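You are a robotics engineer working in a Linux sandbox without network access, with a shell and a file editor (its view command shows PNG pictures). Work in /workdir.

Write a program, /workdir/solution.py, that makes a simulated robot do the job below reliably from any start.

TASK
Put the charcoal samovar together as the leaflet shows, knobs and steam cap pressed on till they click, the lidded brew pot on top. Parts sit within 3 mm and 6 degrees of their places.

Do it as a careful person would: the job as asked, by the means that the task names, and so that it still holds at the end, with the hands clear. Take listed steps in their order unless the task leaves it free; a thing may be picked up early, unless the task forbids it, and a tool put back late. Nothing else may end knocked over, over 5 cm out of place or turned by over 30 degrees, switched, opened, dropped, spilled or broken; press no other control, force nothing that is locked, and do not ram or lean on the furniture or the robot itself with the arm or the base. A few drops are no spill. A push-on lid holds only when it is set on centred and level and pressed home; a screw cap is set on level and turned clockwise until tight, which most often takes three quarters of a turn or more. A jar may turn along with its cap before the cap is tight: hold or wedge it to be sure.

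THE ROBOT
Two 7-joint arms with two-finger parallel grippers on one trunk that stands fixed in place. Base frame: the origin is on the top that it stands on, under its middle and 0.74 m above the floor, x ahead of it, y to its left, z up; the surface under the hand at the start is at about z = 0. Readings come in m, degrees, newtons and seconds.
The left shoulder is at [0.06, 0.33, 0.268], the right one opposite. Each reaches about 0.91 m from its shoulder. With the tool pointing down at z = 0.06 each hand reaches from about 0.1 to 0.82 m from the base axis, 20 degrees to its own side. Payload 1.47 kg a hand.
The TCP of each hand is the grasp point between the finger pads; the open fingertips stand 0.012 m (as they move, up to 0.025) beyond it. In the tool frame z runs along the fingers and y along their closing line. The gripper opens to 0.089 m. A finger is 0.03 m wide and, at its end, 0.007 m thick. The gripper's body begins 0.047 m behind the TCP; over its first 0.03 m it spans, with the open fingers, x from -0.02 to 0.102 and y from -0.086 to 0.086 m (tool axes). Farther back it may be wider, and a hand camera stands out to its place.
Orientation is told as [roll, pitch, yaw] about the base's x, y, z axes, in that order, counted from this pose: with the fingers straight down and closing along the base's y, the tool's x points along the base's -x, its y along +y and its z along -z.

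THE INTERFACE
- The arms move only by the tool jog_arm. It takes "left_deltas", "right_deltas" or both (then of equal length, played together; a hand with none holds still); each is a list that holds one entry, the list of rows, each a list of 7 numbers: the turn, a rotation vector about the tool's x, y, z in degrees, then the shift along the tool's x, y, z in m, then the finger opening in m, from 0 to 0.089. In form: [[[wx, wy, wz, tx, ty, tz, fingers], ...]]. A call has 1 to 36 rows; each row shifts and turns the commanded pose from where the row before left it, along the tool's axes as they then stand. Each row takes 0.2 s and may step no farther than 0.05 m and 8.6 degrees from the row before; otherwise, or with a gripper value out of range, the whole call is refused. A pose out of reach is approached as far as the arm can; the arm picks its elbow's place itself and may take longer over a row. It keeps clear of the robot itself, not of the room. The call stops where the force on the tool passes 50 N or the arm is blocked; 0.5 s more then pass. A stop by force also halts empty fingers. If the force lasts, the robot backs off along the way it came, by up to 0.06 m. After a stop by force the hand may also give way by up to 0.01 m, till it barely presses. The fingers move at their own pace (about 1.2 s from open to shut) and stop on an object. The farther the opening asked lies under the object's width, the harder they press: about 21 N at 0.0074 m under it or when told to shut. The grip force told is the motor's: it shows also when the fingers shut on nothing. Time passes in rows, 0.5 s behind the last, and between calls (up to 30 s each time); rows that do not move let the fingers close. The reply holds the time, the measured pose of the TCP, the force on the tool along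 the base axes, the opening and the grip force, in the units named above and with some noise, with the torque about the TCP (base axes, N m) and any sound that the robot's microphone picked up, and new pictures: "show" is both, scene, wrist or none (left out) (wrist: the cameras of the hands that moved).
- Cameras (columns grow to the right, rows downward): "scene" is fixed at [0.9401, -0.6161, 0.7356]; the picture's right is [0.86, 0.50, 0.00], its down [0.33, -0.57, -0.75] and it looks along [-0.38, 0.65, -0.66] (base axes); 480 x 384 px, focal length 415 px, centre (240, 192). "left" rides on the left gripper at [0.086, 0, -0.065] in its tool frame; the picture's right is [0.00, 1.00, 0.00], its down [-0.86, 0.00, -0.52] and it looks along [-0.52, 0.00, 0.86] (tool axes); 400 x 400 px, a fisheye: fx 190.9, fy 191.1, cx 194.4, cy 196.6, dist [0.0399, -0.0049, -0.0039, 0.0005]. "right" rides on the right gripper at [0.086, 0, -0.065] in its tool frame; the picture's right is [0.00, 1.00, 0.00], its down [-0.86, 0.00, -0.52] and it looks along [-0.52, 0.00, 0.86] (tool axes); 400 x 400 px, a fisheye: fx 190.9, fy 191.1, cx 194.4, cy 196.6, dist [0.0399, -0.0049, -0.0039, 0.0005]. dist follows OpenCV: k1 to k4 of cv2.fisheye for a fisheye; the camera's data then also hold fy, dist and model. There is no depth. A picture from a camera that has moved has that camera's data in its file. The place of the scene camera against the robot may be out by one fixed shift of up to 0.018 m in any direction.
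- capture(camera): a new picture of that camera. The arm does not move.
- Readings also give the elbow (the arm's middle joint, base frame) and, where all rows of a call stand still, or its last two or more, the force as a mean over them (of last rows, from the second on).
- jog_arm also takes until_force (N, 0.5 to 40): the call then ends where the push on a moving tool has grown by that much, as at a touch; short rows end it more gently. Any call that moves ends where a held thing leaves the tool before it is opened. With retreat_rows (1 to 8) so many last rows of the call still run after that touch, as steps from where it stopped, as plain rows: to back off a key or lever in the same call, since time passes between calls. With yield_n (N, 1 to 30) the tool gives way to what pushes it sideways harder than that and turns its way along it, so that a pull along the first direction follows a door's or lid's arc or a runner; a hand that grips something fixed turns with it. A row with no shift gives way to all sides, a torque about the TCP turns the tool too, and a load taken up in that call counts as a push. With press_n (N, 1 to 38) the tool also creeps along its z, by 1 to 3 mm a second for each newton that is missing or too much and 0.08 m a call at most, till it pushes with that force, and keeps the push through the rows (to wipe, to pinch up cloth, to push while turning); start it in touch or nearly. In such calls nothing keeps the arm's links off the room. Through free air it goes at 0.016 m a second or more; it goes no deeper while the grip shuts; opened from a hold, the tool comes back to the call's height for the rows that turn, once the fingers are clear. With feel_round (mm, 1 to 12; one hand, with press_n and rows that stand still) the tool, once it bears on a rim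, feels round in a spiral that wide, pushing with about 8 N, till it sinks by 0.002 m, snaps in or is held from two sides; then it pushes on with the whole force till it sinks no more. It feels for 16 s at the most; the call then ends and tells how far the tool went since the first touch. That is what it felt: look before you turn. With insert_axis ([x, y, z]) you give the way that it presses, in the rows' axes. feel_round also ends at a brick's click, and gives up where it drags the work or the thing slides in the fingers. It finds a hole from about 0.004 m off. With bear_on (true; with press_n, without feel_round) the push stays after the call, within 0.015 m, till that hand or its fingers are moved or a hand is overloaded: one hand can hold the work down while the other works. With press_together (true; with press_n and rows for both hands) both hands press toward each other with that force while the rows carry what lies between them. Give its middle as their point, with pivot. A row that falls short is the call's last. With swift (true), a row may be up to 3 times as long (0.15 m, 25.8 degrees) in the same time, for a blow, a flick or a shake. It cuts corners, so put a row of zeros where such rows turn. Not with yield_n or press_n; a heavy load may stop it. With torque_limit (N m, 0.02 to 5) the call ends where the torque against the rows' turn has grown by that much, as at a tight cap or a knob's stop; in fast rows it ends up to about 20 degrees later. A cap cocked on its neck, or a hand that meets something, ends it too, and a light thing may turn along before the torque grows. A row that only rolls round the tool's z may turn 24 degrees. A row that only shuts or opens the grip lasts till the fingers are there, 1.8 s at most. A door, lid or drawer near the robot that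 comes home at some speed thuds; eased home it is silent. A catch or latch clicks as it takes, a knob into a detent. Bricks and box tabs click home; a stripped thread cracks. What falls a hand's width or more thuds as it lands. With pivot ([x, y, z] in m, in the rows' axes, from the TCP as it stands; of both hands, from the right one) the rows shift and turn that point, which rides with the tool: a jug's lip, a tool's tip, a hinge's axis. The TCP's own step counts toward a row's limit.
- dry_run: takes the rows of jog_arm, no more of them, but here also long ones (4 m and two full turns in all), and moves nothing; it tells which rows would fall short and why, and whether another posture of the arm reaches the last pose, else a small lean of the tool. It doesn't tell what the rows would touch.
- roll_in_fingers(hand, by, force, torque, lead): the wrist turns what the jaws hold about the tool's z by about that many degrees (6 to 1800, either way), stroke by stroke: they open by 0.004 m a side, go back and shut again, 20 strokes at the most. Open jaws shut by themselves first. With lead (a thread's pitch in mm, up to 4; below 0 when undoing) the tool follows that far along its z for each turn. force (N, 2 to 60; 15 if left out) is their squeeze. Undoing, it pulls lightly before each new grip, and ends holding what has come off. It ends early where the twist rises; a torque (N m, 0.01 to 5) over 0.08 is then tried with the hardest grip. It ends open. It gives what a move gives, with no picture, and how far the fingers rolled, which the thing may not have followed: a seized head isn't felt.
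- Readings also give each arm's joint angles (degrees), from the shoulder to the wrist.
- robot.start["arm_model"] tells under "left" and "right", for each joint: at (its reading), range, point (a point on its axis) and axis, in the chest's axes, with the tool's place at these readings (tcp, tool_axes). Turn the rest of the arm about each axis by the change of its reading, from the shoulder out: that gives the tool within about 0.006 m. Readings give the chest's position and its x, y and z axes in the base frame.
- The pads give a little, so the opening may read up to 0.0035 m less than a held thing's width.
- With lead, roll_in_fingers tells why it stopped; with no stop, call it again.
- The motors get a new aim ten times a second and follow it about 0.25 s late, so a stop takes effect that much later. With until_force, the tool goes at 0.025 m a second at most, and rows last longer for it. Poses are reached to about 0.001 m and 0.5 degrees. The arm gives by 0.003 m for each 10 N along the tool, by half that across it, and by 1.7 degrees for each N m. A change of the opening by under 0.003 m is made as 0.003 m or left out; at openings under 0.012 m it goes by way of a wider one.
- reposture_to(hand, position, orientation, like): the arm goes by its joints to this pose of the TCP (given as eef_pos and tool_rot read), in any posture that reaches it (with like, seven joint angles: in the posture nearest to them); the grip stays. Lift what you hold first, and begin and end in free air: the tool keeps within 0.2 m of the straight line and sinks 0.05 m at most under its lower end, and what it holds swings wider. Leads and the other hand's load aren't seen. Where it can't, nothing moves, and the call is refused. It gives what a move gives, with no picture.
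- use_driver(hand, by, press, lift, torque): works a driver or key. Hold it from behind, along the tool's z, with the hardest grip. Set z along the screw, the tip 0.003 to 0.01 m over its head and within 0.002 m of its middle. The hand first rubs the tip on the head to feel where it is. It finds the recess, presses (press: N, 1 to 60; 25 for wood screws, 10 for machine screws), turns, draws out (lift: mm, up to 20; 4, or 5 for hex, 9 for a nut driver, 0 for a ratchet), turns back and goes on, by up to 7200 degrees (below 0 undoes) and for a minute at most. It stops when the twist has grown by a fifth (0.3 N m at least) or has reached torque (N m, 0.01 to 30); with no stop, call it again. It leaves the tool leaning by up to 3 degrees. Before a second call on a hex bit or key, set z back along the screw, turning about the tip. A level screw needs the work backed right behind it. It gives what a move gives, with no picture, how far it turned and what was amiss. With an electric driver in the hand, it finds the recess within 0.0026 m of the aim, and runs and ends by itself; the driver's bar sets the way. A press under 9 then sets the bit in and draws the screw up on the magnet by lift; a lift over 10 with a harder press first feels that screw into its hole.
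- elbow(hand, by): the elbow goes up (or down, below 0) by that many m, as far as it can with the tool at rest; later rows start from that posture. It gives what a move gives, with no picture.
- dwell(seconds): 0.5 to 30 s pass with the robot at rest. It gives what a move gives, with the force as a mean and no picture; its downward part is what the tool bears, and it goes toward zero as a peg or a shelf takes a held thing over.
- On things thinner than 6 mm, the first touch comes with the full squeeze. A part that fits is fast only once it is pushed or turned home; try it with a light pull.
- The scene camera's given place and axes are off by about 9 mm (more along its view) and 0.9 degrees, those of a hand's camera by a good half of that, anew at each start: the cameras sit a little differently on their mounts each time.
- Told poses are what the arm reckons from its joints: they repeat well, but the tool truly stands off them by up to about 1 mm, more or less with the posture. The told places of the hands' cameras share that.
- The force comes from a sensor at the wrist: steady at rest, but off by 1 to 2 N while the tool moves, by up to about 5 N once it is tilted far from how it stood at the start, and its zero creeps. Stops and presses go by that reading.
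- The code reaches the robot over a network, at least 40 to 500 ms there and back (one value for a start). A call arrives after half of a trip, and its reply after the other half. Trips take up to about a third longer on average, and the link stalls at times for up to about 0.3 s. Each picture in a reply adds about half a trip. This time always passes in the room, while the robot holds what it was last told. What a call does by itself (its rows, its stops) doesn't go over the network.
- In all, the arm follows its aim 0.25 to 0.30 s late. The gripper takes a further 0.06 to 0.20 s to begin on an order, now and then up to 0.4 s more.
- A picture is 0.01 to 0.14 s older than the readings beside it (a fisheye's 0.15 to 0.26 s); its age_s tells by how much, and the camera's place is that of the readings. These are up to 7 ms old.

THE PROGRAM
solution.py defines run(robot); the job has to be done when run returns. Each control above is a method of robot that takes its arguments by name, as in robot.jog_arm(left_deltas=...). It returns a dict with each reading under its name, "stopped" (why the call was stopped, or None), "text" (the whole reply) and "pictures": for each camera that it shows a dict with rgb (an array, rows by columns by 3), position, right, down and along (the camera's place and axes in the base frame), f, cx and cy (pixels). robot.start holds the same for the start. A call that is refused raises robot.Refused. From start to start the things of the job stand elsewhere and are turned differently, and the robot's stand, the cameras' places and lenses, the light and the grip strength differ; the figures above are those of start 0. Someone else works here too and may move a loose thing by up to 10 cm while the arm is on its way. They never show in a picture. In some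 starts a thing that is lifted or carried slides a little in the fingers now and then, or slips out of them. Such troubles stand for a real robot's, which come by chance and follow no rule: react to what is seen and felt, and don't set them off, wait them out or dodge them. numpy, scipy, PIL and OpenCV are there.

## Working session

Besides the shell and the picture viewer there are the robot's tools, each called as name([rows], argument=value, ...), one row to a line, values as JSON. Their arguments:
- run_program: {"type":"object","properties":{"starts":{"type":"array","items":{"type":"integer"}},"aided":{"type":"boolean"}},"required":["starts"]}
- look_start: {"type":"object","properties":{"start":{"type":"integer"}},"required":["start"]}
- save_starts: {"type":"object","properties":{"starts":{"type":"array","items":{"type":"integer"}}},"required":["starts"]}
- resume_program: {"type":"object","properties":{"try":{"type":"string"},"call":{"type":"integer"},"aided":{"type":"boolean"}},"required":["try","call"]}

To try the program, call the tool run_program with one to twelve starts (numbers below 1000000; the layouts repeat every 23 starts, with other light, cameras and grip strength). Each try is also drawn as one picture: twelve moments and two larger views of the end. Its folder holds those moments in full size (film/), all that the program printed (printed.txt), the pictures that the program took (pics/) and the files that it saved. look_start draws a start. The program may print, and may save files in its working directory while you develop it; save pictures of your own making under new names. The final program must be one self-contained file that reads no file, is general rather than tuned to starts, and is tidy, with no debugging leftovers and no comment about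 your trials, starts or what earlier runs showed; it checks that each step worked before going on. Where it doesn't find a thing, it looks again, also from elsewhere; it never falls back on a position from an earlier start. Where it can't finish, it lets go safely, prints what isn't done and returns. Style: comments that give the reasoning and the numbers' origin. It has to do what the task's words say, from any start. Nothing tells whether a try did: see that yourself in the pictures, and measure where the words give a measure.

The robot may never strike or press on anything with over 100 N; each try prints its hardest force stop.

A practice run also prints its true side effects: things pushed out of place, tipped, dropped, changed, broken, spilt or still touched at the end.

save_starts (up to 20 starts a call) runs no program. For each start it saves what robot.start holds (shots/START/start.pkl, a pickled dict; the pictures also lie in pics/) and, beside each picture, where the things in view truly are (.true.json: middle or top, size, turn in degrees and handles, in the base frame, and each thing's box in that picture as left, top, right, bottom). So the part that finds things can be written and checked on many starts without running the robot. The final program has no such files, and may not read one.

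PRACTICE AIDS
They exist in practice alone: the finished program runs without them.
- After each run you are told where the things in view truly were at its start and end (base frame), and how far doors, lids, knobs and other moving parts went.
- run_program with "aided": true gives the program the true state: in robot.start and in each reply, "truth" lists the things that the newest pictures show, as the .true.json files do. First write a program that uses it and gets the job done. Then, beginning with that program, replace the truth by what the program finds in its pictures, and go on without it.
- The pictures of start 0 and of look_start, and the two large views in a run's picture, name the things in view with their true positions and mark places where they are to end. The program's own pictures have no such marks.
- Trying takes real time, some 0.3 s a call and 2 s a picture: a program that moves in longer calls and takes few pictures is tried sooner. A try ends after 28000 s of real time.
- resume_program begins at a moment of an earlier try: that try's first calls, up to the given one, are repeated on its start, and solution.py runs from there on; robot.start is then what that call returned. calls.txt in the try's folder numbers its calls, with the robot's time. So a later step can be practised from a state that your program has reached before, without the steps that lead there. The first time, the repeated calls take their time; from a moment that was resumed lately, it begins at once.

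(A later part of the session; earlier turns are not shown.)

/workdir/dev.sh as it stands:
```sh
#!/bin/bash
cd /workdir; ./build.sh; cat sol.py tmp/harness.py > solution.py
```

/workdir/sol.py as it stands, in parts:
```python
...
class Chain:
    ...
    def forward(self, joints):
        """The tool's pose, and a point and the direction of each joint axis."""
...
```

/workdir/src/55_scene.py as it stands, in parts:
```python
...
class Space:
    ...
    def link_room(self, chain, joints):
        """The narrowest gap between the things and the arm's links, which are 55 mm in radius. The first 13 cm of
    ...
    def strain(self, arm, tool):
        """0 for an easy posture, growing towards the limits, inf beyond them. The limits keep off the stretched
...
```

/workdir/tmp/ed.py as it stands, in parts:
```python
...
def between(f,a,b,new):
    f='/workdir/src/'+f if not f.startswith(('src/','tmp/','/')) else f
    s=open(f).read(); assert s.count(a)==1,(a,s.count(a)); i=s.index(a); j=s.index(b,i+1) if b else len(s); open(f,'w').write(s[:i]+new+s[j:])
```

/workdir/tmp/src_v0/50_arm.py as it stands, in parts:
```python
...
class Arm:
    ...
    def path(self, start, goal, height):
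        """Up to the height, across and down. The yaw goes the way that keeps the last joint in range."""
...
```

```bash
cd /workdir && cat src/50_arm.py src/45_find.py
```

```text
# ---------------------------------------------------------------- the arms

DOWN = np.diag([-1.0, 1.0, -1.0])  # the tool's axes at roll = pitch = yaw = 0


class Trouble(Exception):
    """A step did not go as it should."""


class Surprise(Trouble):
    """The things do not lie as they are believed to."""


class Chain:
    """Kinematics of one arm, from the joint axes that the robot tells."""

    def __init__(self, model, chest):
        self.at = np.array(model['at'])
        self.points = chest(model['point'])
        self.axes = unit(np.array(model['axis'])) @ chest.R.T
        u, _, vt = np.linalg.svd(np.array(model['tool_axes']).T)
        self.tool = chest @ Pose(model['tcp'], u @ vt)
        self.shoulder = self.points[0]
        self.side = np.sign(self.shoulder[1])

    def forward(self, joints):
        """The tool's pose, and a point and the direction of each joint axis."""
        R, p, points, axes = np.eye(3), np.zeros(3), [], []
        for point, axis, change in zip(self.points, self.axes, joints - self.at):
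            points.append(R @ point + p)
            axes.append(R @ axis)
            R = R @ turn(axis * change)
            p = points[-1] - R @ point
        return Pose(p, R) @ self.tool, np.array(points), np.array(axes)

    def solve(self, pose):
        """Joint angles for the pose with the elbow straight up (third joint at 0), or None."""
        wrist = pose.p - 0.247 * pose.axis - self.shoulder
        if np.linalg.norm(wrist) > 0.72:  # the links from the shoulder to the wrist, laid end to end
            return None
        yaw = bearing((swing(pose.axis, -Z) @ pose.R @ DOWN)[:, 0])
        joints = np.array([-self.side * bearing(wrist), 20, 0, 100, 0, 60,
                           self.side * ((yaw - bearing(wrist)) % 360 - 180)])
        used = [0, 1, 3, 4, 5, 6]
        for _ in range(12):
            tool, points, axes = self.forward(joints)
            error = np.concatenate([pose.p - tool.p, 0.3 * cv2.Rodrigues(pose.R @ tool.R.T)[0].ravel()])
            if np.linalg.norm(error) < 0.0005:
                joints[6] = (joints[6] + 180) % 360 - 180
                return joints
            slope = np.hstack([np.cross(axes, tool.p - points), 0.3 * axes])[used]
            step = np.degrees(np.linalg.solve(slope @ slope.T + 2e-5 * np.eye(6), slope @ error))
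            joints[used] += step * min(1, 25 / np.abs(step).max())
        return None


class Link:
    """The robot, its newest readings, and whether it has heard a click."""

    def __init__(self, robot):
        self.robot, self.reading, self.clicked = robot, robot.start, False

    def call(self, tool, **arguments):
        """Tells why the call was stopped, or None."""
        try:
            self.reading = getattr(self.robot, tool)(**arguments)
        except self.robot.Refused as refusal:
            raise Trouble(f'{tool} was refused: {refusal}') from refusal
        self.clicked |= any(sound in str(self.reading.get('heard')) for sound in ('snap', 'click'))
        return self.reading['stopped']


class Arm:
    """One hand, its camera and the moves that it can make. load is the held part, in the tool frame."""

    def __init__(self, link, name):
        self.link, self.name, self.camera = link, name, Camera()
        start = link.reading
        self.chain = Chain(start['arm_model'][name], Pose(start['chest position'], np.array(start['chest axes']).T))
        self.opening, self.load, self.load_width, self.taken_at = WIDE, None, 0, None
        self.berth = Pose([0.3, self.chain.side * 0.47, 0.33], turn(Z * 180) @ DOWN)  # beside the leaflet, out of the way

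    def read(self, key):
        return np.array(self.link.reading[f'{self.name}_{key}'])

    @property
    def pose(self):
        R = Rotation.from_euler('xyz', self.read('tool_rot'), degrees=True).as_matrix()
        return Pose(self.read('eef_pos'), R @ DOWN)

    @property
    def width(self):
        return float(self.read('grip_width'))

    @property
    def gripping(self):
        """The pads give by up to 3.5 mm; fingers that have closed farther have lost the part."""
        return self.width > self.load_width - 0.0035

    @property
    def parked(self):
        return np.linalg.norm(self.pose.p - self.berth.p) < 0.02

    @property
    def held(self):
        """The load in the base frame."""
        return Thing(self.load.kind, self.pose @ self.load.pose)

    @property
    def grasp(self):
        return Grasp(self.load.pose.inv, round(self.load_width, 4), 0)

    def look(self):
        picture = self.link.robot.capture(camera=self.name)['pictures'][self.name]
        return View(picture, self.camera, self.pose, self.width)

    def jog(self, steps, **options):
        """Play rows of turn and shift with the present opening; tells why they were stopped, or None."""
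        rows = [[*map(float, step), float(self.opening)] for step in steps]
        return self.link.call('jog_arm', **{f'{self.name}_deltas': [rows]}, **options)

    def set_opening(self, opening):
        """A row that only moves the fingers lasts till they are there."""
        if opening != self.opening:
            self.opening = opening
            self.jog([np.zeros(6)])

    def check(self, stopped, goal):
        """A move must end at its goal with the load in the hand; one that is out of reach ends without a word."""
        if self.load and not self.gripping:
            raise Trouble(f'the {self.load.kind.name} slipped out of the fingers')
        if stopped:
            raise Surprise(f'the {self.name} arm was stopped: {stopped}')
        if goal and np.linalg.norm(self.pose.p - goal.p) > 0.005:
            raise Trouble(f'the {self.name} arm fell short')

    def move(self, goal, step=0.03, touch=None):
        """Go straight to the goal, a step (m) a row. With touch, stop at that force (N), and tell if it came."""
        start = self.pose
        twist, shift = turn_of(start.R.T @ goal.R), goal.p - start.p
        n = int(max(np.linalg.norm(shift) / step, np.linalg.norm(twist) / 5)) + 1
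        steps = [np.r_[twist / n, shift / n @ start.R @ turn(twist * k / n)] for k in range(n)] + [np.zeros(6)]
        for first in range(0, n, 35):
            stopped = self.jog(steps[first:first + 35 + (first + 35 >= n)], **{'until_force': touch} if touch else {})
            touched = bool(touch and stopped and 'as was asked' in stopped)
            self.check(not touched and stopped, not touched and first + 35 >= n and goal)
            if touched:
                return True
        return False

    def off(self, goal):
        """How far the tool is from the goal, in mm or degrees, whichever is more."""
        return max(np.linalg.norm(self.pose.p - goal.p) / MM, np.linalg.norm(turn_of(self.pose.R.T @ goal.R)))

    def creep(self, goal, step, force):
        """Go a way that should be free, and back off if it is not."""
        start = self.pose
        if self.off(goal) > 1.5 and self.move(goal, step, force):
            self.move(self.pose.shifted(0.01 * unit(start.p - goal.p)))
            raise Surprise(f'the {self.name} hand met something on its way')

    def settle(self, goal, within):
        """A move ends up to 1.7 mm off; a second and third bring the tool within half a millimetre."""
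        for _ in range(3):
            if self.off(goal) > within:
                self.move(goal, 0.01)

    def press_down(self, force):
        """From a touch, push straight down till something clicks or that force is reached, and ease off again.
        The arm gives by 0.3 to 0.6 mm a newton, and outward as well as up, which would tip the samovar: so it is
        led inward as it goes, and each step makes up for the drift and the sideways force of the last."""
        spot, zero = self.pose.p, self.read('ft_force')
        inward, gone, rest = unit(at_height(self.chain.shoulder - spot, 0)), np.zeros(3), [np.zeros(6)]
        for _ in range(20):
            push = self.read('ft_force') - zero
            if self.link.clicked or push[2] > force or spot[2] - self.pose.p[2] > 0.008:
                break
            step = np.clip((force - push[2]) * 0.3 * MM, 1.5 * MM, 4 * MM) * (0.3 * inward - Z)
            step += at_height(0.7 * (spot - self.pose.p) + 0.12 * MM * push, 0)
            gone += step
            if self.jog([np.r_[0, 0, 0, step @ self.pose.R]] + rest):
                return  # a stop has eased off already
        self.jog([np.r_[0, 0, 0, -gone @ self.pose.R / 4]] * 4 + rest)

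    def let_go(self, opening):
        """Open, and draw back along the fingers."""
        self.load = None
        self.set_opening(opening)
        self.move(self.pose.shifted(-HOVER * self.pose.axis), 0.008)

    def swing_to(self, goal, joints, splits=2):
        """Go by the joints. Unlike a jog, which lets the elbow wander sideways, this keeps it up.
        A swing that is refused for its wide arc is made in halves."""
        orientation = Rotation.from_matrix(goal.R @ DOWN).as_euler('xyz', degrees=True)
        try:
            stopped = self.link.call('reposture_to', hand=self.name, position=goal.p.tolist(),
                                     orientation=orientation.tolist(), like=joints.tolist())
        except Trouble:
            if not splits:
                raise
            halfway = (self.read('joint angles') + joints) / 2
            self.swing_to(self.chain.forward(halfway)[0], halfway, splits - 1)
            return self.swing_to(goal, joints, splits - 1)
        self.check(stopped, goal)
# ---------------------------------------------------------------- finding the things

def level(shift, twist):
    """The leeway of a thing that stands upright at a known height."""
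    return np.array([shift, shift, 0, 0, 0, twist], float)


def loose(shift, twist):
    return np.array([shift] * 3 + [twist] * 3, float)


def find_standing(kind, evidence, low, high, step, yaws):
    """The best place for a thing that stands on the table, from a grid of places and the yaws."""
    spots = at_height(lattice(low, high, step).reshape(-1, 2), kind.middle[2])
    middles = np.repeat(spots, len(yaws), 0)
    turns = np.tile([turn(Z * yaw) for yaw in yaws], (len(spots), 1, 1))
    return climb(kind, middles, turns, evidence, level(0.6 * step, 6 * (len(yaws) > 1)), keep=1)[0]


def spun(thing, yaw):
    """The thing turned about its own axis."""
    return Thing(thing.kind, thing.pose @ Pose(R=turn(Z * yaw)))


def find_samovar(kind, views, others, near, calibrate=False):
    """The samovar, as far as it is built, within a good 10 cm of a place. With calibrate, the mounts of the cameras
    are corrected on it. The round body comes first, since the thin forks can't be matched till all else is right."""
    evidence = [Evidence(view, others) for view in views]
    body = find_standing(BODY if calibrate else kind, evidence, near[:2] - 0.12, near[:2] + 0.13, 0.02, [0])
    body = fit(Thing(BODY, body.pose), views, others, level(0.02, 0), (16, 12, 10, 8, 6, 5, 4, 3), calibrate=calibrate)
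    evidence = [Evidence(view, others, body.middle, kind.radius) for view in views]
    samovar = max((spun(Thing(kind, body.pose), yaw) for yaw in range(0, 360, 2)), key=lambda s: match(s, evidence))
    return fit(samovar, views, others, level(0.005, 3), (5, 4, 3, 2, 2, 1.5, 1.5), calibrate=calibrate)


def find_leaflet(evidence, others):
    """It stands between the arms and faces away from the robot."""
    leaflet = find_standing(LEAFLET, evidence, (0.12, -0.2), (0.36, 0.2), 0.04, range(60, 121, 15))
    # Its printed frame makes rival edges, so the fit is begun from several places.
    views = [e.view for e in evidence]
    fits = [fit(Thing(LEAFLET, leaflet.pose.nudged(np.array([x, y, 0, 0, 0, yaw]))), views, others, level(0.03, 8),
                (12, 8, 5, 3, 2)) for x, y, yaw in ((0, 0, 0), (0.01, 0.02, 4), (0.01, -0.02, -4))]
    return max(fits, key=lambda thing: support(thing, views, others)[0])


def find_boards(evidence, others):
    """Wood on wood shows by its edges alone: the pictures are laid flat on the table, and on either side of
    the robot the rectangle with the clearest four sides is a board."""
    cell, views, boards = 0.002, [e.view for e in evidence], []
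    for side in (-1, 1):
        corner = np.array([0.52 - 0.32, side * 0.27 - 0.32])
        points = at_height(lattice(corner, corner + 0.639, cell), BOARD_TOP * MM)
        slopes, count = 0, 0
        for e in evidence:
            seen = ndimage.binary_erosion(e.read(e.pose.inv(points), WOOD)[1], iterations=2)[..., None]
            flat = tones(sample(e.view.image, e.view.project(points)))
            slopes, count = slopes + np.stack(np.gradient(flat, axis=(1, 0))) * seen, count + seen
        slopes = np.clip(slopes / (count + 0.5), -0.06, 0.06).astype(np.float32)
        size, best = slopes.shape[1:3], (-1, None)
        half = np.round(np.array(BOARD_HALF) * MM / cell).astype(int)
        for yaw in np.arange(0, 180, 1.5):
            warp = cv2.getRotationMatrix2D((size[1] / 2, size[0] / 2), yaw, 1)
            score = 0
            for k, normal in enumerate(turn(Z * yaw).T[:2]):
                across = cv2.warpAffine(np.float32(normal[0] * slopes[0] + normal[1] * slopes[1]), warp, size)
                window = (1, 2 * half[1]) if k == 0 else (2 * half[0], 1)
                clear = np.linalg.norm(cv2.blur(across, window, borderType=cv2.BORDER_CONSTANT), axis=2) ** 0.5
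                score = score + np.roll(clear, half[k], 1 - k) + np.roll(clear, -half[k], 1 - k)
            score[:half[1]] = score[-half[1]:] = score[:, :half[0]] = score[:, -half[0]:] = 0
            row, column = np.unravel_index(score.argmax(), size)
            spot = corner + cell * cv2.invertAffineTransform(warp) @ (column, row, 1)
            best = max(best, (score.max(), Pose([*spot, 0], turn(Z * yaw))), key=lambda b: b[0])
        boards.append(fit(Thing(BOARD, best[1]), views, others, level(0.003, 1), (3, 2)))
    return boards


def find_fixtures(boards, views, others):
    """The holders and rails are on one of the boards, one way round or the other."""
    guesses = [spun(Thing(FIXTURES, board.pose), yaw) for board in boards for yaw in (0, 180)]
    return max(guesses, key=lambda guess: support(guess, views, others)[0])


def rest_turns(kind):
    """Ways in which a part may be turned to start a search from: upright, upside down and lying."""
    tips = [np.eye(3)] + [turn(X * 180)] * (not kind.reversible)
    turns = [tip @ turn(Z * yaw) for tip in tips for yaw in range(0, kind.period or 1, 20)]
    return np.array(turns + [turn(Z * yaw) @ turn(X * 90) @ turn(Z * roll)
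                             for yaw in range(0, 180 if kind.reversible else 360, 20)
                             for roll in range(0, kind.period or 1, 45)])


def search(kind, spot, evidence, shift, ground):
    """The ways in which a part may lie near the spot, by colour, the best first."""
    turns = rest_turns(kind)
    spots = spot + shift * np.array([(0, 0, 0), X, Y, -X, -Y])
    return climb(kind, np.repeat(spots, len(turns), 0), np.tile(turns, (len(spots), 1, 1)), evidence,
                 loose(shift, 14), ground)


def sightings(kind, evidence, ground, count):
    """The places where most pictures agree on the part's colour, at the heights where its middle can be."""
    cell, found = 0.004, []
    material = np.bincount(kind.dots[1], kind.dots[2].sum(0)).argmax()
    standing = kind.high[2] - kind.middle[2]
    for height in {round(min(kind.high[1], standing), 2), round(standing, 2)}:
        points = at_height(lattice(*FIELD, cell), height)
        points[..., 2] += ground(points)
        odds, seen = np.sum([e.read(e.pose.inv(points).astype(np.float32), material) for e in evidence], 0)
        # A patch of the part's own size counts, a wider field of its colour does not.
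        votes, size = np.maximum(odds + 0.5 * seen, 0) / (seen + 3), min(kind.high[1], 0.025) / cell
        votes = ndimage.gaussian_filter(votes, 0.5 * size) - ndimage.gaussian_filter(votes, 2.5 * size)
        peaks = (votes == ndimage.maximum_filter(votes, 7)) & (votes > 0.05)
        found += zip(votes[peaks], points[peaks])
    best = []
    for vote, point in sorted(found, key=lambda f: -f[0]):
        if len(best) < count and all(span(point, other) > 0.015 for _, other in best):
            best.append((vote, point))
    return best


def merit(thing, evidence, others):
    """How well the pictures bear the thing out, by its edges and its colours: over 0.4 if it is there."""
    return support(thing, [e.view for e in evidence], others)[0] * np.clip(match(thing, evidence)[1] / 0.3, 0, 1)


def find_part(kind, evidence, others, ground, ruled_out=(), least=0.4):
    """The part at the best of its sightings, or None. A true find is worth about 1, a false one up to 0.7."""
    best, most = None, least
    for vote, spot in sightings(kind, evidence, ground, 6 + len(ruled_out)):
        if any(span(spot, other) < 0.012 for other in ruled_out):
            continue
        near = [e for e in evidence if e.view.shows(e.view.project(spot))]
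        part = search(kind, spot, near, 0.002 + 0.2 * kind.radius, ground)[0]
        if match(part, near)[1] > 0.1:
            part = fit(part, [e.view for e in near], others, loose(0.003, 8), (3, 2, 1.5))
            if (value := merit(part, near, others) + 0.5 * vote) > most:
                best, most = part, value
        if most > 0.95:
            break
    return best


def turned_about_middle(thing, R):
    return Thing(thing.kind, thing.pose.nudged(np.r_[0, 0, 0, turn_of(R)], thing.kind.middle))


def difference(thing, pose):
    """How far (m) and by how many degrees the thing is off a pose, its symmetries allowed for."""
    kind, R = thing.kind, pose.R.T @ thing.pose.R
    tilt = angle(R[:, 2], Z)
    if kind.period:
        tilt = min(np.linalg.norm(turn_of(R @ turn(Z * yaw))) for yaw in range(0, 360, kind.period))
    return np.linalg.norm(thing.middle - pose(kind.middle)), min(tilt, 180 - tilt) if kind.reversible else tilt


def with_pins_found(lid, views, others):
    """The lid turned so that its pins and vent, brass on brass and too small for colour, lie on edges."""
    yaws = np.arange(0, 360, 2)
    shares = [support(spun(Thing(PINS, lid.pose), yaw), views, others + [lid])[0] for yaw in yaws]
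    return spun(lid, yaws[np.argmax(shares)])


def let_down(part, ground):
    """A part that is nearly on the ground rests on it."""
    gap = (part.cloud[:, 2] - ground(part.cloud)).min()
    return Thing(part.kind, part.pose.shifted(-Z * gap * (abs(gap) < 0.0025)))


def examine(guess, views, others, ground):
    """How a part lies that is thought to be near the guess, from close views; and the merit of that."""
    kind = guess.kind
    evidence = [Evidence(view, others, guess.middle, 1.5 * kind.radius + 0.015) for view in views]
    finds = search(kind, guess.middle, evidence, 0.002 + 0.2 * kind.radius, None if guess.aloft else ground)
    # Colour hardly tells one end from the other, and of the chunky knobs and cap not even where the axis is.
    options = finds + [turned_about_middle(found, turn(found.pose.R[:, 1] * 180)) for found in finds]
    if kind in (KNOB, CAP):
        options += [turned_about_middle(finds[0], R @ finds[0].pose.R.T) for R in rest_turns(kind)]
    guesses = []
    for option in options:
        if all(difference(option, other.pose)[1] > 25 for other in guesses):
            guesses.append(option)
    if kind is POT:
        guesses.append(spun(guesses[0], 180))

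    def worth(thing):
        return support(thing, views, others)[0] + 0.5 * match(thing, evidence)[1]

    part = max((fit(start, views, others, loose(0.003, 10), (5, 4, 3, 2, 1.5)) for start in guesses + [guess]), key=worth)
    if kind is LID:
        part = fit(with_pins_found(part, views, others), views, others, loose(0.001, 2), (2, 1.5))
    # One that is nearly on end stands exactly so, unless that fits clearly worse.
    end = Z * np.sign(part.pose.axis[2])
    upright = turned_about_middle(part, swing(part.pose.axis, end)) if angle(part.pose.axis, end) < 10 else part
    part, upright = (fit(let_down(option, ground), views, others, level(0.002, 3), (2, 1.5)) for option in (part, upright))
    part = upright if worth(upright) > worth(part) - 0.04 else part
    # A round part is counted as turned so that its y axis is level, which gives it a level closing line.
    return part if kind.period else spun(part, bearing(part.pose.R[2])), merit(part, evidence, others)


def find_load(held, view, others, lifted):
    """Where a part sits in the fingers, and the support for that. One picture tells little of its distance, so all
    but one way of shifting must be known. The pads fix it along the closing line. Till it is lifted, the ground fixes
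    its height. After that it can only sink and swing, which is believed if it fits clearly better than staying put.
    The outline of a small, round part hardly shows a swing, and its reflections feign one; so there is little allowed."""
    tool, pivot = view.tool, held.pose.inv(view.tool(Z * 0.015))
    line = tool.R[:, 1]
    forward = unit(np.cross(line, Z))
    axes = np.column_stack([forward, line, np.cross(forward, line)])
    spin = 3 * (held.kind.period == 360)
    if not lifted:
        part = fit(held, [view], others, np.array([2 * MM, 0.3 * MM, 0.2 * MM, 0.5, 1, spin]), axes=axes, pivot=pivot)
        return part, support(part, [view], others)[0]
    options = [(held, support(held, [view], others)[0])]
    twists, leeway = ((0, -9, 9), 4) if held.kind.radius > 0.025 else ((0,), 1.5)
    for sink, twist in product((0, 0.005), twists):
        slid = Thing(held.kind, held.pose.nudged(np.r_[-sink * axes[:, 2], twist * line], pivot))
        part = fit(slid, [view], others, np.array([0.5 * MM, 0.3 * MM, 2.5 * MM, 0.5, leeway, spin]), axes=axes, pivot=pivot)
        share, length = support(part, [view], others)
        options.append((part, share - (1.3 + 0.7 * bool(sink or twist)) / np.sqrt(length + 1)))
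    return max(options, key=lambda option: option[1])
```

```bash
cd /workdir && cat > tmp/e1.py <<'EOF'
import sys
sys.path.insert(0,'tmp'); from ed import *
between('src/55_scene.py', "    def link_room(self, chain, joints):", "    def strain(self, arm, tool):", '''    def link_room(self, chain, joints):
        """The narrowest gap between the things and the arm's links, which are 55 mm in radius. Near the shoulder
        the upper arm is thicker: with the second joint at 52 degrees, it comes down on the leaflet's edge there."""
        tall = self.points[self.tall]
        room = (52 - joints[1]) * 0.003 if (np.linalg.norm(tall - chain.shoulder, axis=1) < 0.18).any() else 1
        for a, b in pairwise(chain.forward(joints)[1][[0, 2, 3, 4, 6]]):
            off = tall - a
            off -= np.clip(off @ (b - a) / ((b - a) @ (b - a)), 0, 1)[:, None] * (b - a)
            room = (np.linalg.norm(off, axis=1) - self.slack[self.tall] - 0.055).min(initial=room)
        return room

''')
EOF
cat tmp/ed.py; ./py tmp/e1.py; sed -n 85,112p src/55_scene.py; cat tmp/pt.py
```

```text
def sub(f,a,b):
    f='/workdir/src/'+f if not f.startswith(('src/','tmp/','/')) else f
    s=open(f).read(); assert s.count(a)==1,(f,a,s.count(a)); open(f,'w').write(s.replace(a,b))
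def between(f,a,b,new):
    f='/workdir/src/'+f if not f.startswith(('src/','tmp/','/')) else f
    s=open(f).read(); assert s.count(a)==1,(a,s.count(a)); i=s.index(a); j=s.index(b,i+1) if b else len(s); open(f,'w').write(s[:i]+new+s[j:])
        local, slack = local[:, near], self.slack[near]
        for shift in shifts:
            if most > 0:
                near = within(local, slack, hand.low + shift, hand.high + shift)
                most = (hand.distance(local[:, near].T - shift) - slack[near]).min(initial=most)
        return most

    def link_room(self, chain, joints):
        """The narrowest gap between the things and the arm's links, which are 55 mm in radius. Near the shoulder
        the upper arm is thicker: with the second joint at 52 degrees, it comes down on the leaflet's edge there."""
        tall = self.points[self.tall]
        room = (52 - joints[1]) * 0.003 if (np.linalg.norm(tall - chain.shoulder, axis=1) < 0.18).any() else 1
        for a, b in pairwise(chain.forward(joints)[1][[0, 2, 3, 4, 6]]):
            off = tall - a
            off -= np.clip(off @ (b - a) / ((b - a) @ (b - a)), 0, 1)[:, None] * (b - a)
            room = (np.linalg.norm(off, axis=1) - self.slack[self.tall] - 0.055).min(initial=room)
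        return room

    def strain(self, arm, tool):
        """0 for an easy posture, growing towards the limits, inf beyond them. The limits keep off the stretched
        elbow, the straight wrist (where the arm flips), the ends of the joints' ranges, the things and the parked
        hand. A hand that leans sideways needs some of the last joint's range to rise. Like poses share one answer."""
        key = arm.name, *np.round(tool.p / 0.01), *np.round(tool.R.ravel() / 0.03)
        if key not in self.strains:
            q = arm.chain.solve(tool)
            margins = np.array([-1] if q is None else [
                q[3] - 30, 172 - q[3], q[5] - 14, 150 - q[5], 110 - abs(q[4]), 168 - abs(q[6]) - abs(q[4]) / 2,
                self.link_room(arm.chain, q) / MM, 220 + arm.chain.side * tool.p[1] / MM])
"""offline planner test"""
from dd import *
import time,json,types
class FakeLink:
    def __init__(s,st): s.reading=pickle.load(open(f'shots/{st}/start.pkl','rb'))
def setpose(arm,pose,w=None):
    r=arm.link.reading; r[arm.name+'_eef_pos']=pose.p; r[arm.name+'_tool_rot']=Rotation.from_matrix(pose.R@DOWN).as_euler('xyz',degrees=True)
    q=arm.chain.solve(pose); r[arm.name+'_joint angles']=q
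    if w is not None: r[arm.name+'_grip_width']=w
def drop(t,sc):
    t.pose=t.pose.shifted(-Z*(t.cloud[:,2]-sc.ground(t.cloud)).min()); 
    if not t.kind.period: t.pose=spun(t,bearing(t.pose.R[2])).pose
F=pickle.load(open('tmp/found.pkl','rb')); 
def scene_of(st,rng):
    T={}
    for c in ['scene','left','right']:
        for t in json.load(open(f'shots/{st}/pics/000_{c}.true.json'))['things']: T.setdefault(t['name'],{})[tuple(t['centre'])]=t
    T={n:list(v.values()) for n,v in T.items()}; sc=Scene(); sc.samovar=Thing(SAMOVAR,tpose(T['charcoal samovar'][0])); sc.leaflet=Thing(LEAFLET,tpose(T['samovar leaflet'][0]))
    y=sc.samovar.pose.p[1]
    pb=tpose(T['polishing board'][0]) if 'polishing board' in T else Pose([.54,y-.28,0],turn(Z*90))
    db=tpose(T['drying board'][0]) if 'drying board' in T else Pose([.54,pb.p[1]+.55,0],turn(Z*90))
    if st in F and st not in(1,15):
        for n,p,R in F[st]:
            if n=='polishing board': pb=Pose(p,R)
            if n=='drying board': db=Pose(p,R)
    sc.boards=[Thing(BOARD,pb),Thing(BOARD,db)]; sc.fixtures=Thing(FIXTURES,pb)
    for n,L in T.items():
        k=KIND[n]
        if k in(SAMOVAR,LEAFLET,BOARD): continue
        for u in L:
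            t=Thing(k,tpose(u))
            if u['tilt']>3 and k is not GRIP:
                R=turn((heading(rng.uniform(0,360)) if k is not KEY else t.pose.R[:,0]*rng.choice([-1,1]))*u['tilt'])@t.pose.R; t.pose=Pose(u['centre']-R@k.middle,R); drop(t,sc)
            else: drop(t,sc)
            sc.loose.append(t)
    return sc
def lean(R): return angle(R[:,2],-Z)
def play(st,seed=0,mod=None,sc=None):
    rng=np.random.default_rng(seed*100+st); sc=sc or scene_of(st,rng); link=FakeLink(st); out=[]; ok=True
    job=Job.__new__(Job); job.link=link; job.scene=sc; arms=job.arms=[Arm(link,n) for n in('left','right')]
    for a in arms: setpose(a,a.berth)
    if mod: mod(sc,rng)
    def go(arm,goal,op):
        try: plan_route(sc,arm,goal,op)
        except Trouble:
            out.append('NOROUTE'); pickle.dump(([(t.kind.name,t.pose) for t in sc.things()],len(sc.placed),arm.name,arm.pose,arm.width,arm.load and (arm.load.kind.name,arm.load.pose),goal,op),open(f'tmp/noroute{st}.pkl','wb'))
        setpose(arm,goal,None if arm.load else op)
    job.go=go
    for a in arms: a.look=lambda:None
    def locate(kind,near):
        part=min((p for p in sc.loose if p.kind is kind),key=lambda p:np.linalg.norm(p.middle-near))
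        V=job.look_at(part.middle,.13+kind.radius,3,(58,45,72),part)
        if len(V)<3: out.append(f'V{len(V)}')
        return part
    job.locate=locate
    for step in STEPS:
        t0=time.time()
        for k in range(6):
            mine=part=locate(step.kind,job.seat_of(step).p)
            try: part,plan,dest=job.choose(part,step)
            except Trouble: out.append(f'{part.kind.name} STUCK t{angle(part.pose.axis,Z):.0f}'); ok=False; break
            how=('N>' if part is not mine else 'R>') if dest else ''; rise=(dest or onto(sc,part,job.seat_of(step))).rise
            pick=part.pose@plan.grasp.pose; put=plan.placing.pose@plan.grasp.pose; arm=plan.arm
            out.append(f"{how}{part.kind.name[-4:]}:{arm.name[0]}{plan.cost:.1f}/{lean(pick.R):.0f}/{lean(put.R):.0f}"+(f"/t{angle(plan.placing.pose.axis,Z):.0f}" if how else '')+('E' if abs(plan.grasp.pose.R[2,1])>.9 else ''))
            job.travel(arm,pick.shifted(-HOVER*pick.axis),plan.opening); sc.loose.remove(part); arm.load=Thing(part.kind,plan.grasp.pose.inv); setpose(arm,pick.shifted(Z*LIFT),plan.grasp.width)
            job.travel(arm,put.shifted(Z*rise)); arm.load=None; setpose(arm,put.shifted(-HOVER*put.axis),plan.placing.opening)
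            part.pose=plan.placing.pose; sc.loose.append(part)
            if not dest: break
            tl=angle(part.pose.axis,Z)
            if tl<30 or(tl>150 and part.kind.reversible): part.pose=turned_about_middle(part,swing(part.pose.axis,Z*np.sign(part.pose.axis[2]))).pose
            elif tl>100: part.pose=turned_about_middle(part,swing(part.pose.axis,unit(at_height(part.pose.axis,0.1)))).pose
            drop(part,sc)
        else: out.append('LOOP'); ok=False
        part=mine; part.pose=job.seat_of(step)
        if step.kind in(CAP,KNOB):
            arm,tool=plan_press(sc,arms,part); job.travel(arm,tool.shifted(Z*.02),0); out.append(f'P{lean(tool.R):.0f}')
        else:
            V=job.look_at(part.middle,.13+part.kind.radius,2,(45,58,35),part)
        sc.loose.remove(part); sc.set_placed(sc.placed+[part])
        if time.time()-t0>12: out.append(f'[{time.time()-t0:.0f}s]')
    job.park(arms)
    print(st,'OK' if ok else 'FAIL',sc.samovar.pose.p[:2],' '.join(out),flush=True)
if __name__=='__main__':
    for st in map(int,sys.argv[1:]): play(st)
```

```bash
cd /workdir && ./dev.sh && (./py tmp/pt.py 10 18 7 0 1 2 3 4 5 6 8 9 > tmp/pt_a.txt 2>&1 &) ; cd /workdir && (./py tmp/pt.py 11 12 13 14 15 16 17 19 20 21 22 > tmp/pt_b.txt 2>&1 &) ; sleep 240; cat tmp/pt_a.txt tmp/pt_b.txt; cat tmp/harness.py
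```

```text
10 OK [ 0.51 -0.08] grip:r0.9/0/15 grip:r0.5/0/15  key:r0.5/0/0 flue:r0.2/0/0  lid:l0.2/11/0  cap:r0.4/0/0 P10 knob:r0.1/0/0 P10 knob:r0.4/10/10 P10 rown:l0.1/19/0  pot:l0.0/0/0  lid:l0.0/0/0
18 OK [0.56 0.02] R>grip:r2.3/10/5/t90E grip:r0.4/0/15 grip:r0.7/0/15  key:r0.5/0/0 flue:r0.2/0/0  lid:l0.3/0/0  cap:r0.4/0/0 P10 knob:l0.1/0/0 P10 R>knob:r0.8/16/15/t85 R>knob:r1.8/45/25/t15 knob:r0.1/0/0 P10 [13s] rown:l0.2/0/0  pot:l0.0/0/0  lid:l0.0/0/0
7 OK [ 0.53 -0.05] R>grip:r4.4/10/10/t90E grip:r0.4/0/15 grip:r3.5/0/0 R> key:r1.1/6/0/t100  key:r3.3/40/60 flue:r0.2/0/0  lid:l0.3/10/10  cap:r0.4/10/10 P10 knob:r0.2/0/0 P10 knob:r0.1/0/0 P10 rown:l0.1/0/0  pot:l0.0/0/0  lid:l0.0/0/0
0 OK [0.48 0.  ] grip:r3.2/10/10 grip:r3.8/30/30  key:r0.5/0/0 flue:r0.2/0/0  lid:l0.1/0/0  cap:r0.4/0/0 P10 knob:r0.2/0/0 P10 R>knob:r3.3/41/25/t15 knob:r0.2/0/0 P10 [12s] rown:l0.0/0/0  pot:l0.0/0/0  lid:l0.0/0/0
1 OK [ 0.6  -0.06] grip:r0.4/0/15 grip:r0.8/10/10  key:r0.5/0/0 R>flue:r1.7/30/60/t0 flue:r0.2/0/0  lid:l0.2/0/0  cap:r0.4/0/0 P10 knob:r0.3/0/0 P10 R>knob:r3.0/44/25/t15 knob:r0.1/0/0 P10 rown:l0.1/0/0  pot:l0.1/0/0  lid:l0.3/10/10
2 OK [0.58 0.03] grip:r1.3/0/15 grip:r2.2/10/10  key:l1.3/17/50 flue:r0.2/0/0  lid:l0.1/0/0  cap:r0.4/0/0 P10 knob:r0.1/0/0 P10 knob:r0.2/0/0 P10 rown:l0.1/23/0  pot:l0.0/0/0  lid:l0.8/15/20
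3 OK [ 0.61 -0.05] grip:r0.7/0/15 R>grip:r0.9/20/20/t90 grip:r0.6/10/18  key:r0.6/10/10 flue:r0.2/0/0  lid:r0.1/0/0 R> cap:r1.5/30/30/t120 R> cap:r2.1/43/23/t17  cap:r0.4/0/0 P10 [15s] knob:r0.1/0/0 P10 knob:r0.9/10/10 P10 rown:l0.1/0/0  pot:l0.1/10/10  lid:l0.3/10/10
4 OK [0.56 0.07] grip:r2.3/10/10 grip:r0.7/0/15  key:l0.5/0/0 flue:r0.2/0/0  lid:l0.2/0/0  cap:r0.4/0/0 P10 knob:r0.2/0/0 P10 knob:r0.2/0/0 P10 rown:l0.3/16/10  pot:l0.0/0/0  lid:l0.0/0/0
11 OK [0.5  0.04] grip:r3.4/30/41 grip:l0.7/0/15  key:l0.5/0/0 flue:r0.2/0/0  lid:l0.1/0/0  cap:r0.4/0/0 P10 knob:l1.0/10/10 P10 knob:r0.7/10/10 P10 rown:l0.2/0/0  pot:l0.0/0/0  lid:l0.0/0/0
12 OK [0.49 0.08] grip:l0.7/0/15 grip:r0.7/0/15  key:r2.0/40/40 flue:r0.2/0/0  lid:l0.2/0/0  cap:r0.4/0/0 P10 R>knob:r3.1/42/25/t15 knob:r0.2/0/0 P10 knob:r0.2/0/0 P10 rown:l0.9/4/30  pot:l0.0/0/0  lid:l0.0/0/0
13 OK [ 0.65 -0.02] R>grip:r7.7/10/10/t90E R>grip:l3.9/0/0/t90 grip:l3.4/40/40 grip:r0.7/0/15  key:r0.5/0/0 flue:r0.4/10/10  lid:l0.2/10/10  cap:r0.8/10/10 P10 knob:r0.4/10/10 P10 knob:r0.2/0/0 P10 rown:l0.5/12/20  pot:r0.2/0/0  lid:l0.3/10/10
14 OK [ 0.54 -0.02] grip:r0.6/10/18 grip:r0.7/0/15  key:r0.5/0/0 flue:r0.3/0/0  lid:l0.1/0/0  cap:r0.4/0/0 P10 knob:r0.1/0/0 P10 knob:r0.2/0/0 P10 rown:l0.0/0/0  pot:l0.0/0/0  lid:l0.7/28/10
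15 OK [ 0.63 -0.01] grip:r2.3/10/10 grip:r4.4/10/10  key:r0.5/0/0 flue:r0.3/0/0  lid:r0.1/10/0  cap:r0.7/10/10 P10 knob:r0.4/10/10 P10 knob:r0.2/0/0 P10 rown:l0.5/2/20  pot:l0.0/0/0  lid:l0.3/19/10
16 OK [ 0.57 -0.08] grip:r0.7/0/15 grip:r0.6/0/15  key:r0.5/0/0 R>flue:r2.0/33/60/t180 flue:r0.2/0/0  lid:r0.1/0/0  cap:r0.4/10/10 P10 R>knob:r1.7/30/30/t120 R>knob:r2.1/12/7/t85E R>knob:r2.2/45/25/t15 R>knob:r2.3/43/25/t15 knob:r0.1/0/0 P10 [23s] knob:r0.1/0/0 P10 rown:l0.0/0/0  pot:l0.0/0/0  lid:l0.3/10/10
17 OK [0.49 0.02] grip:r0.9/0/15 grip:r0.6/10/18  key:r0.5/0/0 R>flue:r2.4/33/60/t0 flue:r0.2/0/0  lid:l0.1/0/0  cap:l0.4/0/0 P10 knob:r0.1/0/0 P10 R>knob:r1.8/44/25/t15 knob:r0.2/0/0 P10 rown:l0.0/0/0  pot:l0.0/0/0  lid:l0.0/0/0


# ================================================================ development harness (not part of the final program)
import pickle as _pickle, time as _time, traceback as _tb
np.set_printoptions(precision=1, suppress=True, linewidth=200)
_KIND = {'ring lid': LID, 'samovar crown': CROWN, 'brew pot lid': POT_LID, 'little brew pot': POT, 'wooden grip': GRIP,
         'copper flue': FLUE, 'steam cap': CAP, 'black lid knob': KNOB, 'tap key': KEY, 'charcoal samovar': SAMOVAR,
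         'samovar leaflet': LEAFLET, 'polishing board': BOARD, 'drying board': BOARD}


_real = {}
_RESUME = None


class _Spy:
    def __init__(s, robot):
        s.r, s.Refused, s.log, s.truth, s.n, s.pics = robot, robot.Refused, [], [], 0, 0
        s.start = robot.start
        s.log.append(('start', {}, s.slim(robot.start)))
        s.t = 0

    def slim(s, r):
        r = dict(r)
        if r.get('pictures'):
            r['pictures'] = {k: {**p, 'rgb': cv2.imencode('.png', p['rgb'])[1]} for k, p in r['pictures'].items()}
        return r

    def __getattr__(s, name):
        def call(**a):
            s.n += 1
            t0 = _time.time()
            try:
                r = getattr(s.r, name)(**a)
                _real.setdefault(name, np.zeros(3))[:] += 1, _time.time() - t0, (r.get('t') or s.t) - s.t
            except s.Refused as e:
                s.log.append((name, a, str(e)))
                raise
            s.log.append((name, a, s.slim(r)))
            s.t = r.get('t') or s.t
            if name == 'capture':
                s.truth = r.get('truth') or []
                s.pics += 1
            if r.get('heard'):
                _say('HEARD', r['heard'])
            return r
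        return call


def _say(*a):
    print(f'[{_spy.n:4d} {_spy.t:5.0f}s]', *a)


def _vs(thing):
    """belief minus truth"""
    kind = thing.kind
    us = [u for u in _spy.truth if _KIND.get(u['name']) is kind]
    if not us:
        return 'truth?'
    mid = thing.pose([0, -0.0284, 0.075]) if kind is SAMOVAR else thing.middle
    u = min(us, key=lambda u: np.linalg.norm(u['centre'] - mid))
    txt = f"d{(mid - u['centre']) * 1e3}"
    if kind is GRIP:
        return txt + f" yaw{(bearing(thing.pose.axis) - u['yaw']) % 180 - 90:.1f} tilt {90 - angle(thing.pose.axis, Z):.1f}"
    tl = angle(thing.pose.axis, Z)
    if tl > 0.1 or u['tilt']:
        txt += f" tilt {tl:.1f}/{u['tilt']}"
    if kind.period:
        txt += f" yaw{(bearing(thing.pose.R[:, 0]) - u['yaw'] + kind.period / 2) % kind.period - kind.period / 2:.1f}"
    return txt


def _wrap(owner, name, after):
    get = (lambda: globals()[name]) if owner is None else (lambda: getattr(owner, name))
    f = get()
    static = owner is not None and isinstance(owner.__dict__[name], staticmethod)

    def g(*a, **k):
        r = f(*a, **k)
        try:
            after(r, *a, **k)
        except Exception as e:
            print('harness', name, repr(e))
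        return r
    if owner is None:
        globals()[name] = g
    else:
        setattr(owner, name, staticmethod(g) if static else g)


_lean = lambda R: round(angle(R[:, 2], -Z))
_last = {}
_wrap(Job, 'bears_out', lambda r, s, v, o: _last.update(b=[np.round(support(t, v, h), 2).tolist() for t, h in ((s, o), (Thing(FITTINGS, s.pose), o + [s]))]))
_wrap(Job, 'calibrate', lambda r, j, arm: _say('calibrated', arm.name, arm.camera.mount.p * 1e3, turn_of(arm.camera.mount.R), _last['b'], _vs(j.scene.samovar)))
_wrap(Job, 'take_bearings', lambda r, j: [_say('  ', t.kind.name, t.middle * 1e3, 'tilt', round(angle(t.pose.axis, Z)), 'yaw', round(bearing(t.pose.R[:, 0]))) for t in j.scene.things()])
_wrap(None, 'examine', lambda r, g, v, o, gr: _say('examine', g.kind.name, r[0].middle * 1e3, 'merit %.2f' % r[1], _vs(r[0])))
_wrap(Job, 'seek', lambda r, j, *a: _say('SOUGHT', r.kind.name, r.middle * 1e3))
_wrap(Job, 'refind_samovar', lambda r, j: _say('REFOUND', j.scene.samovar.pose.p * 1e3, _last['b'], _vs(j.scene.samovar)))
_wrap(Job, 'choose', lambda r, j, *a: _say('plan', r[0].kind.name, 'ASIDE tilt %d' % angle(r[1].placing.pose.axis, Z) if r[2] else 'seat', r[1].arm.name, 'cost %.1f' % r[1].cost, 'lean', _lean((r[0].pose @ r[1].grasp.pose).R), _lean((r[1].placing.pose @ r[1].grasp.pose).R), 'w', r[1].grasp.width * 1e3, 'open', round(r[1].opening * 1e3), round(r[1].placing.opening * 1e3), 'gcost %.2f' % r[1].grasp.cost))
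_wrap(Job, 'take', lambda r, j, p, pl: _say('  taken', 'w %.1f' % (pl.arm.width * 1e3), 'grip', pl.arm.read('gripper_force'), 'hover', _vs(p)))
_wrap(None, 'find_load', lambda r, h, v, o, l: _say('  load' if l else '  rest', 'share %.2f' % r[1], 'moved', (r[0].middle - h.middle) @ v.tool.R * 1e3, turn_of(r[0].pose.R @ h.pose.R.T) @ v.tool.R, _vs(r[0])))
_wrap(Job, 'track_samovar', lambda r, j, v, o: _say('  track', r, _last['b'], _vs(j.scene.samovar)))
_wrap(Arm, 'move', lambda r, a, g, step=0.03, touch=None: r and _say('    touch', touch, 'short by', (a.pose.p - g.p) * 1e3, 'F', a.read('ft_force')))
_wrap(Job, 'sits', lambda r, j, p, s: difference(p, j.seat_of(s))[0] < 0.02 and _say('  sits', r, j.scene.samovar.pose.R.T @ (p.middle - j.seat_of(s)(p.kind.middle)) * 1e3, 'deg %.1f' % difference(p, j.seat_of(s))[1], _vs(p)))
_wrap(Job, 'advance', lambda r, j, s: r and _say('DONE', s.kind.name, 'cpu %.0f' % _time.process_time()))
_wrap(Job, 'review', lambda r, j: [_say('   REVIEW', t.kind.name, t.middle * 1e3, 'tilt', round(angle(t.pose.axis, Z))) for t in j.scene.loose])
_wrap(Job, 'put_aside', lambda r, j, a, d: _say('  put aside', j.scene.loose[-1].middle * 1e3, 'tilt', round(angle(j.scene.loose[-1].pose.axis, Z))))
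_wrap(Arm, 'press_down', lambda r, a, f: [_say('     press', np.array(x[a.name + '_eef_pos']) * 1e3, np.array(x[a.name + '_ft_force']), x['stopped'] or '') for x in (l[2] for l in _spy.log[_last['p']:])])
_wrap(Arm, 'move', lambda r, *a, **k: _last.update(p=len(_spy.log) - 1))
_KINDS = {k.name: k for k in (*_KIND.values(), FIXTURES)}
_pack = lambda t: (t.kind.name, t.pose.p, t.pose.R)
_unpack = lambda d: Thing(_KINDS[d[0]], Pose(*d[1:]))
_marks = {}
_advance, _bearings, _do = Job.advance, Job.take_bearings, Job.do


def _adv(j, step):
    s = j.scene
    _marks[_spy.n] = dict(fixed=[_pack(t) for t in (s.samovar, s.leaflet, s.fixtures, *s.boards)], loose=[_pack(t) for t in s.loose], placed=[_pack(t) for t in s.placed],
                          arms=[(a.camera.mount.p, a.camera.mount.R, a.opening) for a in j.arms], surveys=j.surveys)
    _say('-- step', len(s.placed), step.kind.name)
    return _advance(j, step)


def _restore(j):
    m, s = _pickle.load(open(_RESUME[0], 'rb'))[_RESUME[1]], j.scene
    s.samovar, s.leaflet, s.fixtures, *s.boards = map(_unpack, m['fixed'])
    s.loose = list(map(_unpack, m['loose']))
    s.set_placed(list(map(_unpack, m['placed'])))
    j.surveys, _spy.n = m['surveys'], _RESUME[1]
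    for a, (p, R, o) in zip(j.arms, m['arms']):
        a.camera.mount, a.opening = Pose(p, R), o


Job.advance = _adv
Job.do = lambda j, step: _do(j, step) if step is STEPS[len(j.scene.placed)] else None
Job.take_bearings = lambda j: _restore(j) if _RESUME else _bearings(j)
_run = run


def run(robot):
    global _spy
    _spy = _Spy(robot)
    try:
        _run(_spy)
    except Exception:
        print(_tb.format_exc())
    finally:
        _say('END', _real, 'pictures', _spy.pics, 'cpu %.0f' % _time.process_time())
        if type(robot).__name__ != 'Replay':
            _pickle.dump(_spy.log, open('log.pkl', 'wb'))
            _pickle.dump(_marks, open('marks.pkl', 'wb'))
```

```bash
cd /workdir && cat tmp/pt_a.txt tmp/pt_b.txt | cut -c1-40 && grep -c NOROUTE tmp/pt_a.txt tmp/pt_b.txt; pgrep -fa pt.py; tail -5 solution.py
```

```text
10 OK [ 0.51 -0.08] grip:r0.9/0/15 grip:
18 OK [0.56 0.02] R>grip:r2.3/10/5/t90E 
7 OK [ 0.53 -0.05] R>grip:r4.4/10/10/t90
0 OK [0.48 0.  ] grip:r3.2/10/10 grip:r3
1 OK [ 0.6  -0.06] grip:r0.4/0/15 grip:r
2 OK [0.58 0.03] grip:r1.3/0/15 grip:r2.
3 OK [ 0.61 -0.05] grip:r0.7/0/15 R>grip
4 OK [0.56 0.07] grip:r2.3/10/10 grip:r0
5 OK [0.57 0.09] grip:r0.8/10/10 R>grip:
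6 OK [ 0.57 -0.03] R>grip:r1.6/0/0/t90 g
8 OK [0.62 0.02] grip:r0.4/0/15 grip:r1.
9 OK [ 0.61 -0.04] grip:r0.6/10/18 grip:
11 OK [0.5  0.04] grip:r3.4/30/41 grip:l
12 OK [0.49 0.08] grip:l0.7/0/15 grip:r0
13 OK [ 0.65 -0.02] R>grip:r7.7/10/10/t9
14 OK [ 0.54 -0.02] grip:r0.6/10/18 grip
15 OK [ 0.63 -0.01] grip:r2.3/10/10 grip
16 OK [ 0.57 -0.08] grip:r0.7/0/15 grip:
17 OK [0.49 0.02] grip:r0.9/0/15 grip:r0
19 OK [0.59 0.05] grip:r0.9/10/10 grip:r
20 OK [ 0.55 -0.01] grip:r0.7/0/15 grip:
21 OK [ 0.49 -0.06] grip:r1.3/10/18 grip
22 OK [ 0.47 -0.05] grip:r2.0/0/15 grip:
tmp/pt_a.txt:0
tmp/pt_b.txt:0
    finally:
        _say('END', _real, 'pictures', _spy.pics, 'cpu %.0f' % _time.process_time())
        if type(robot).__name__ != 'Replay':
            _pickle.dump(_spy.log, open('log.pkl', 'wb'))
            _pickle.dump(_marks, open('marks.pkl', 'wb'))
```

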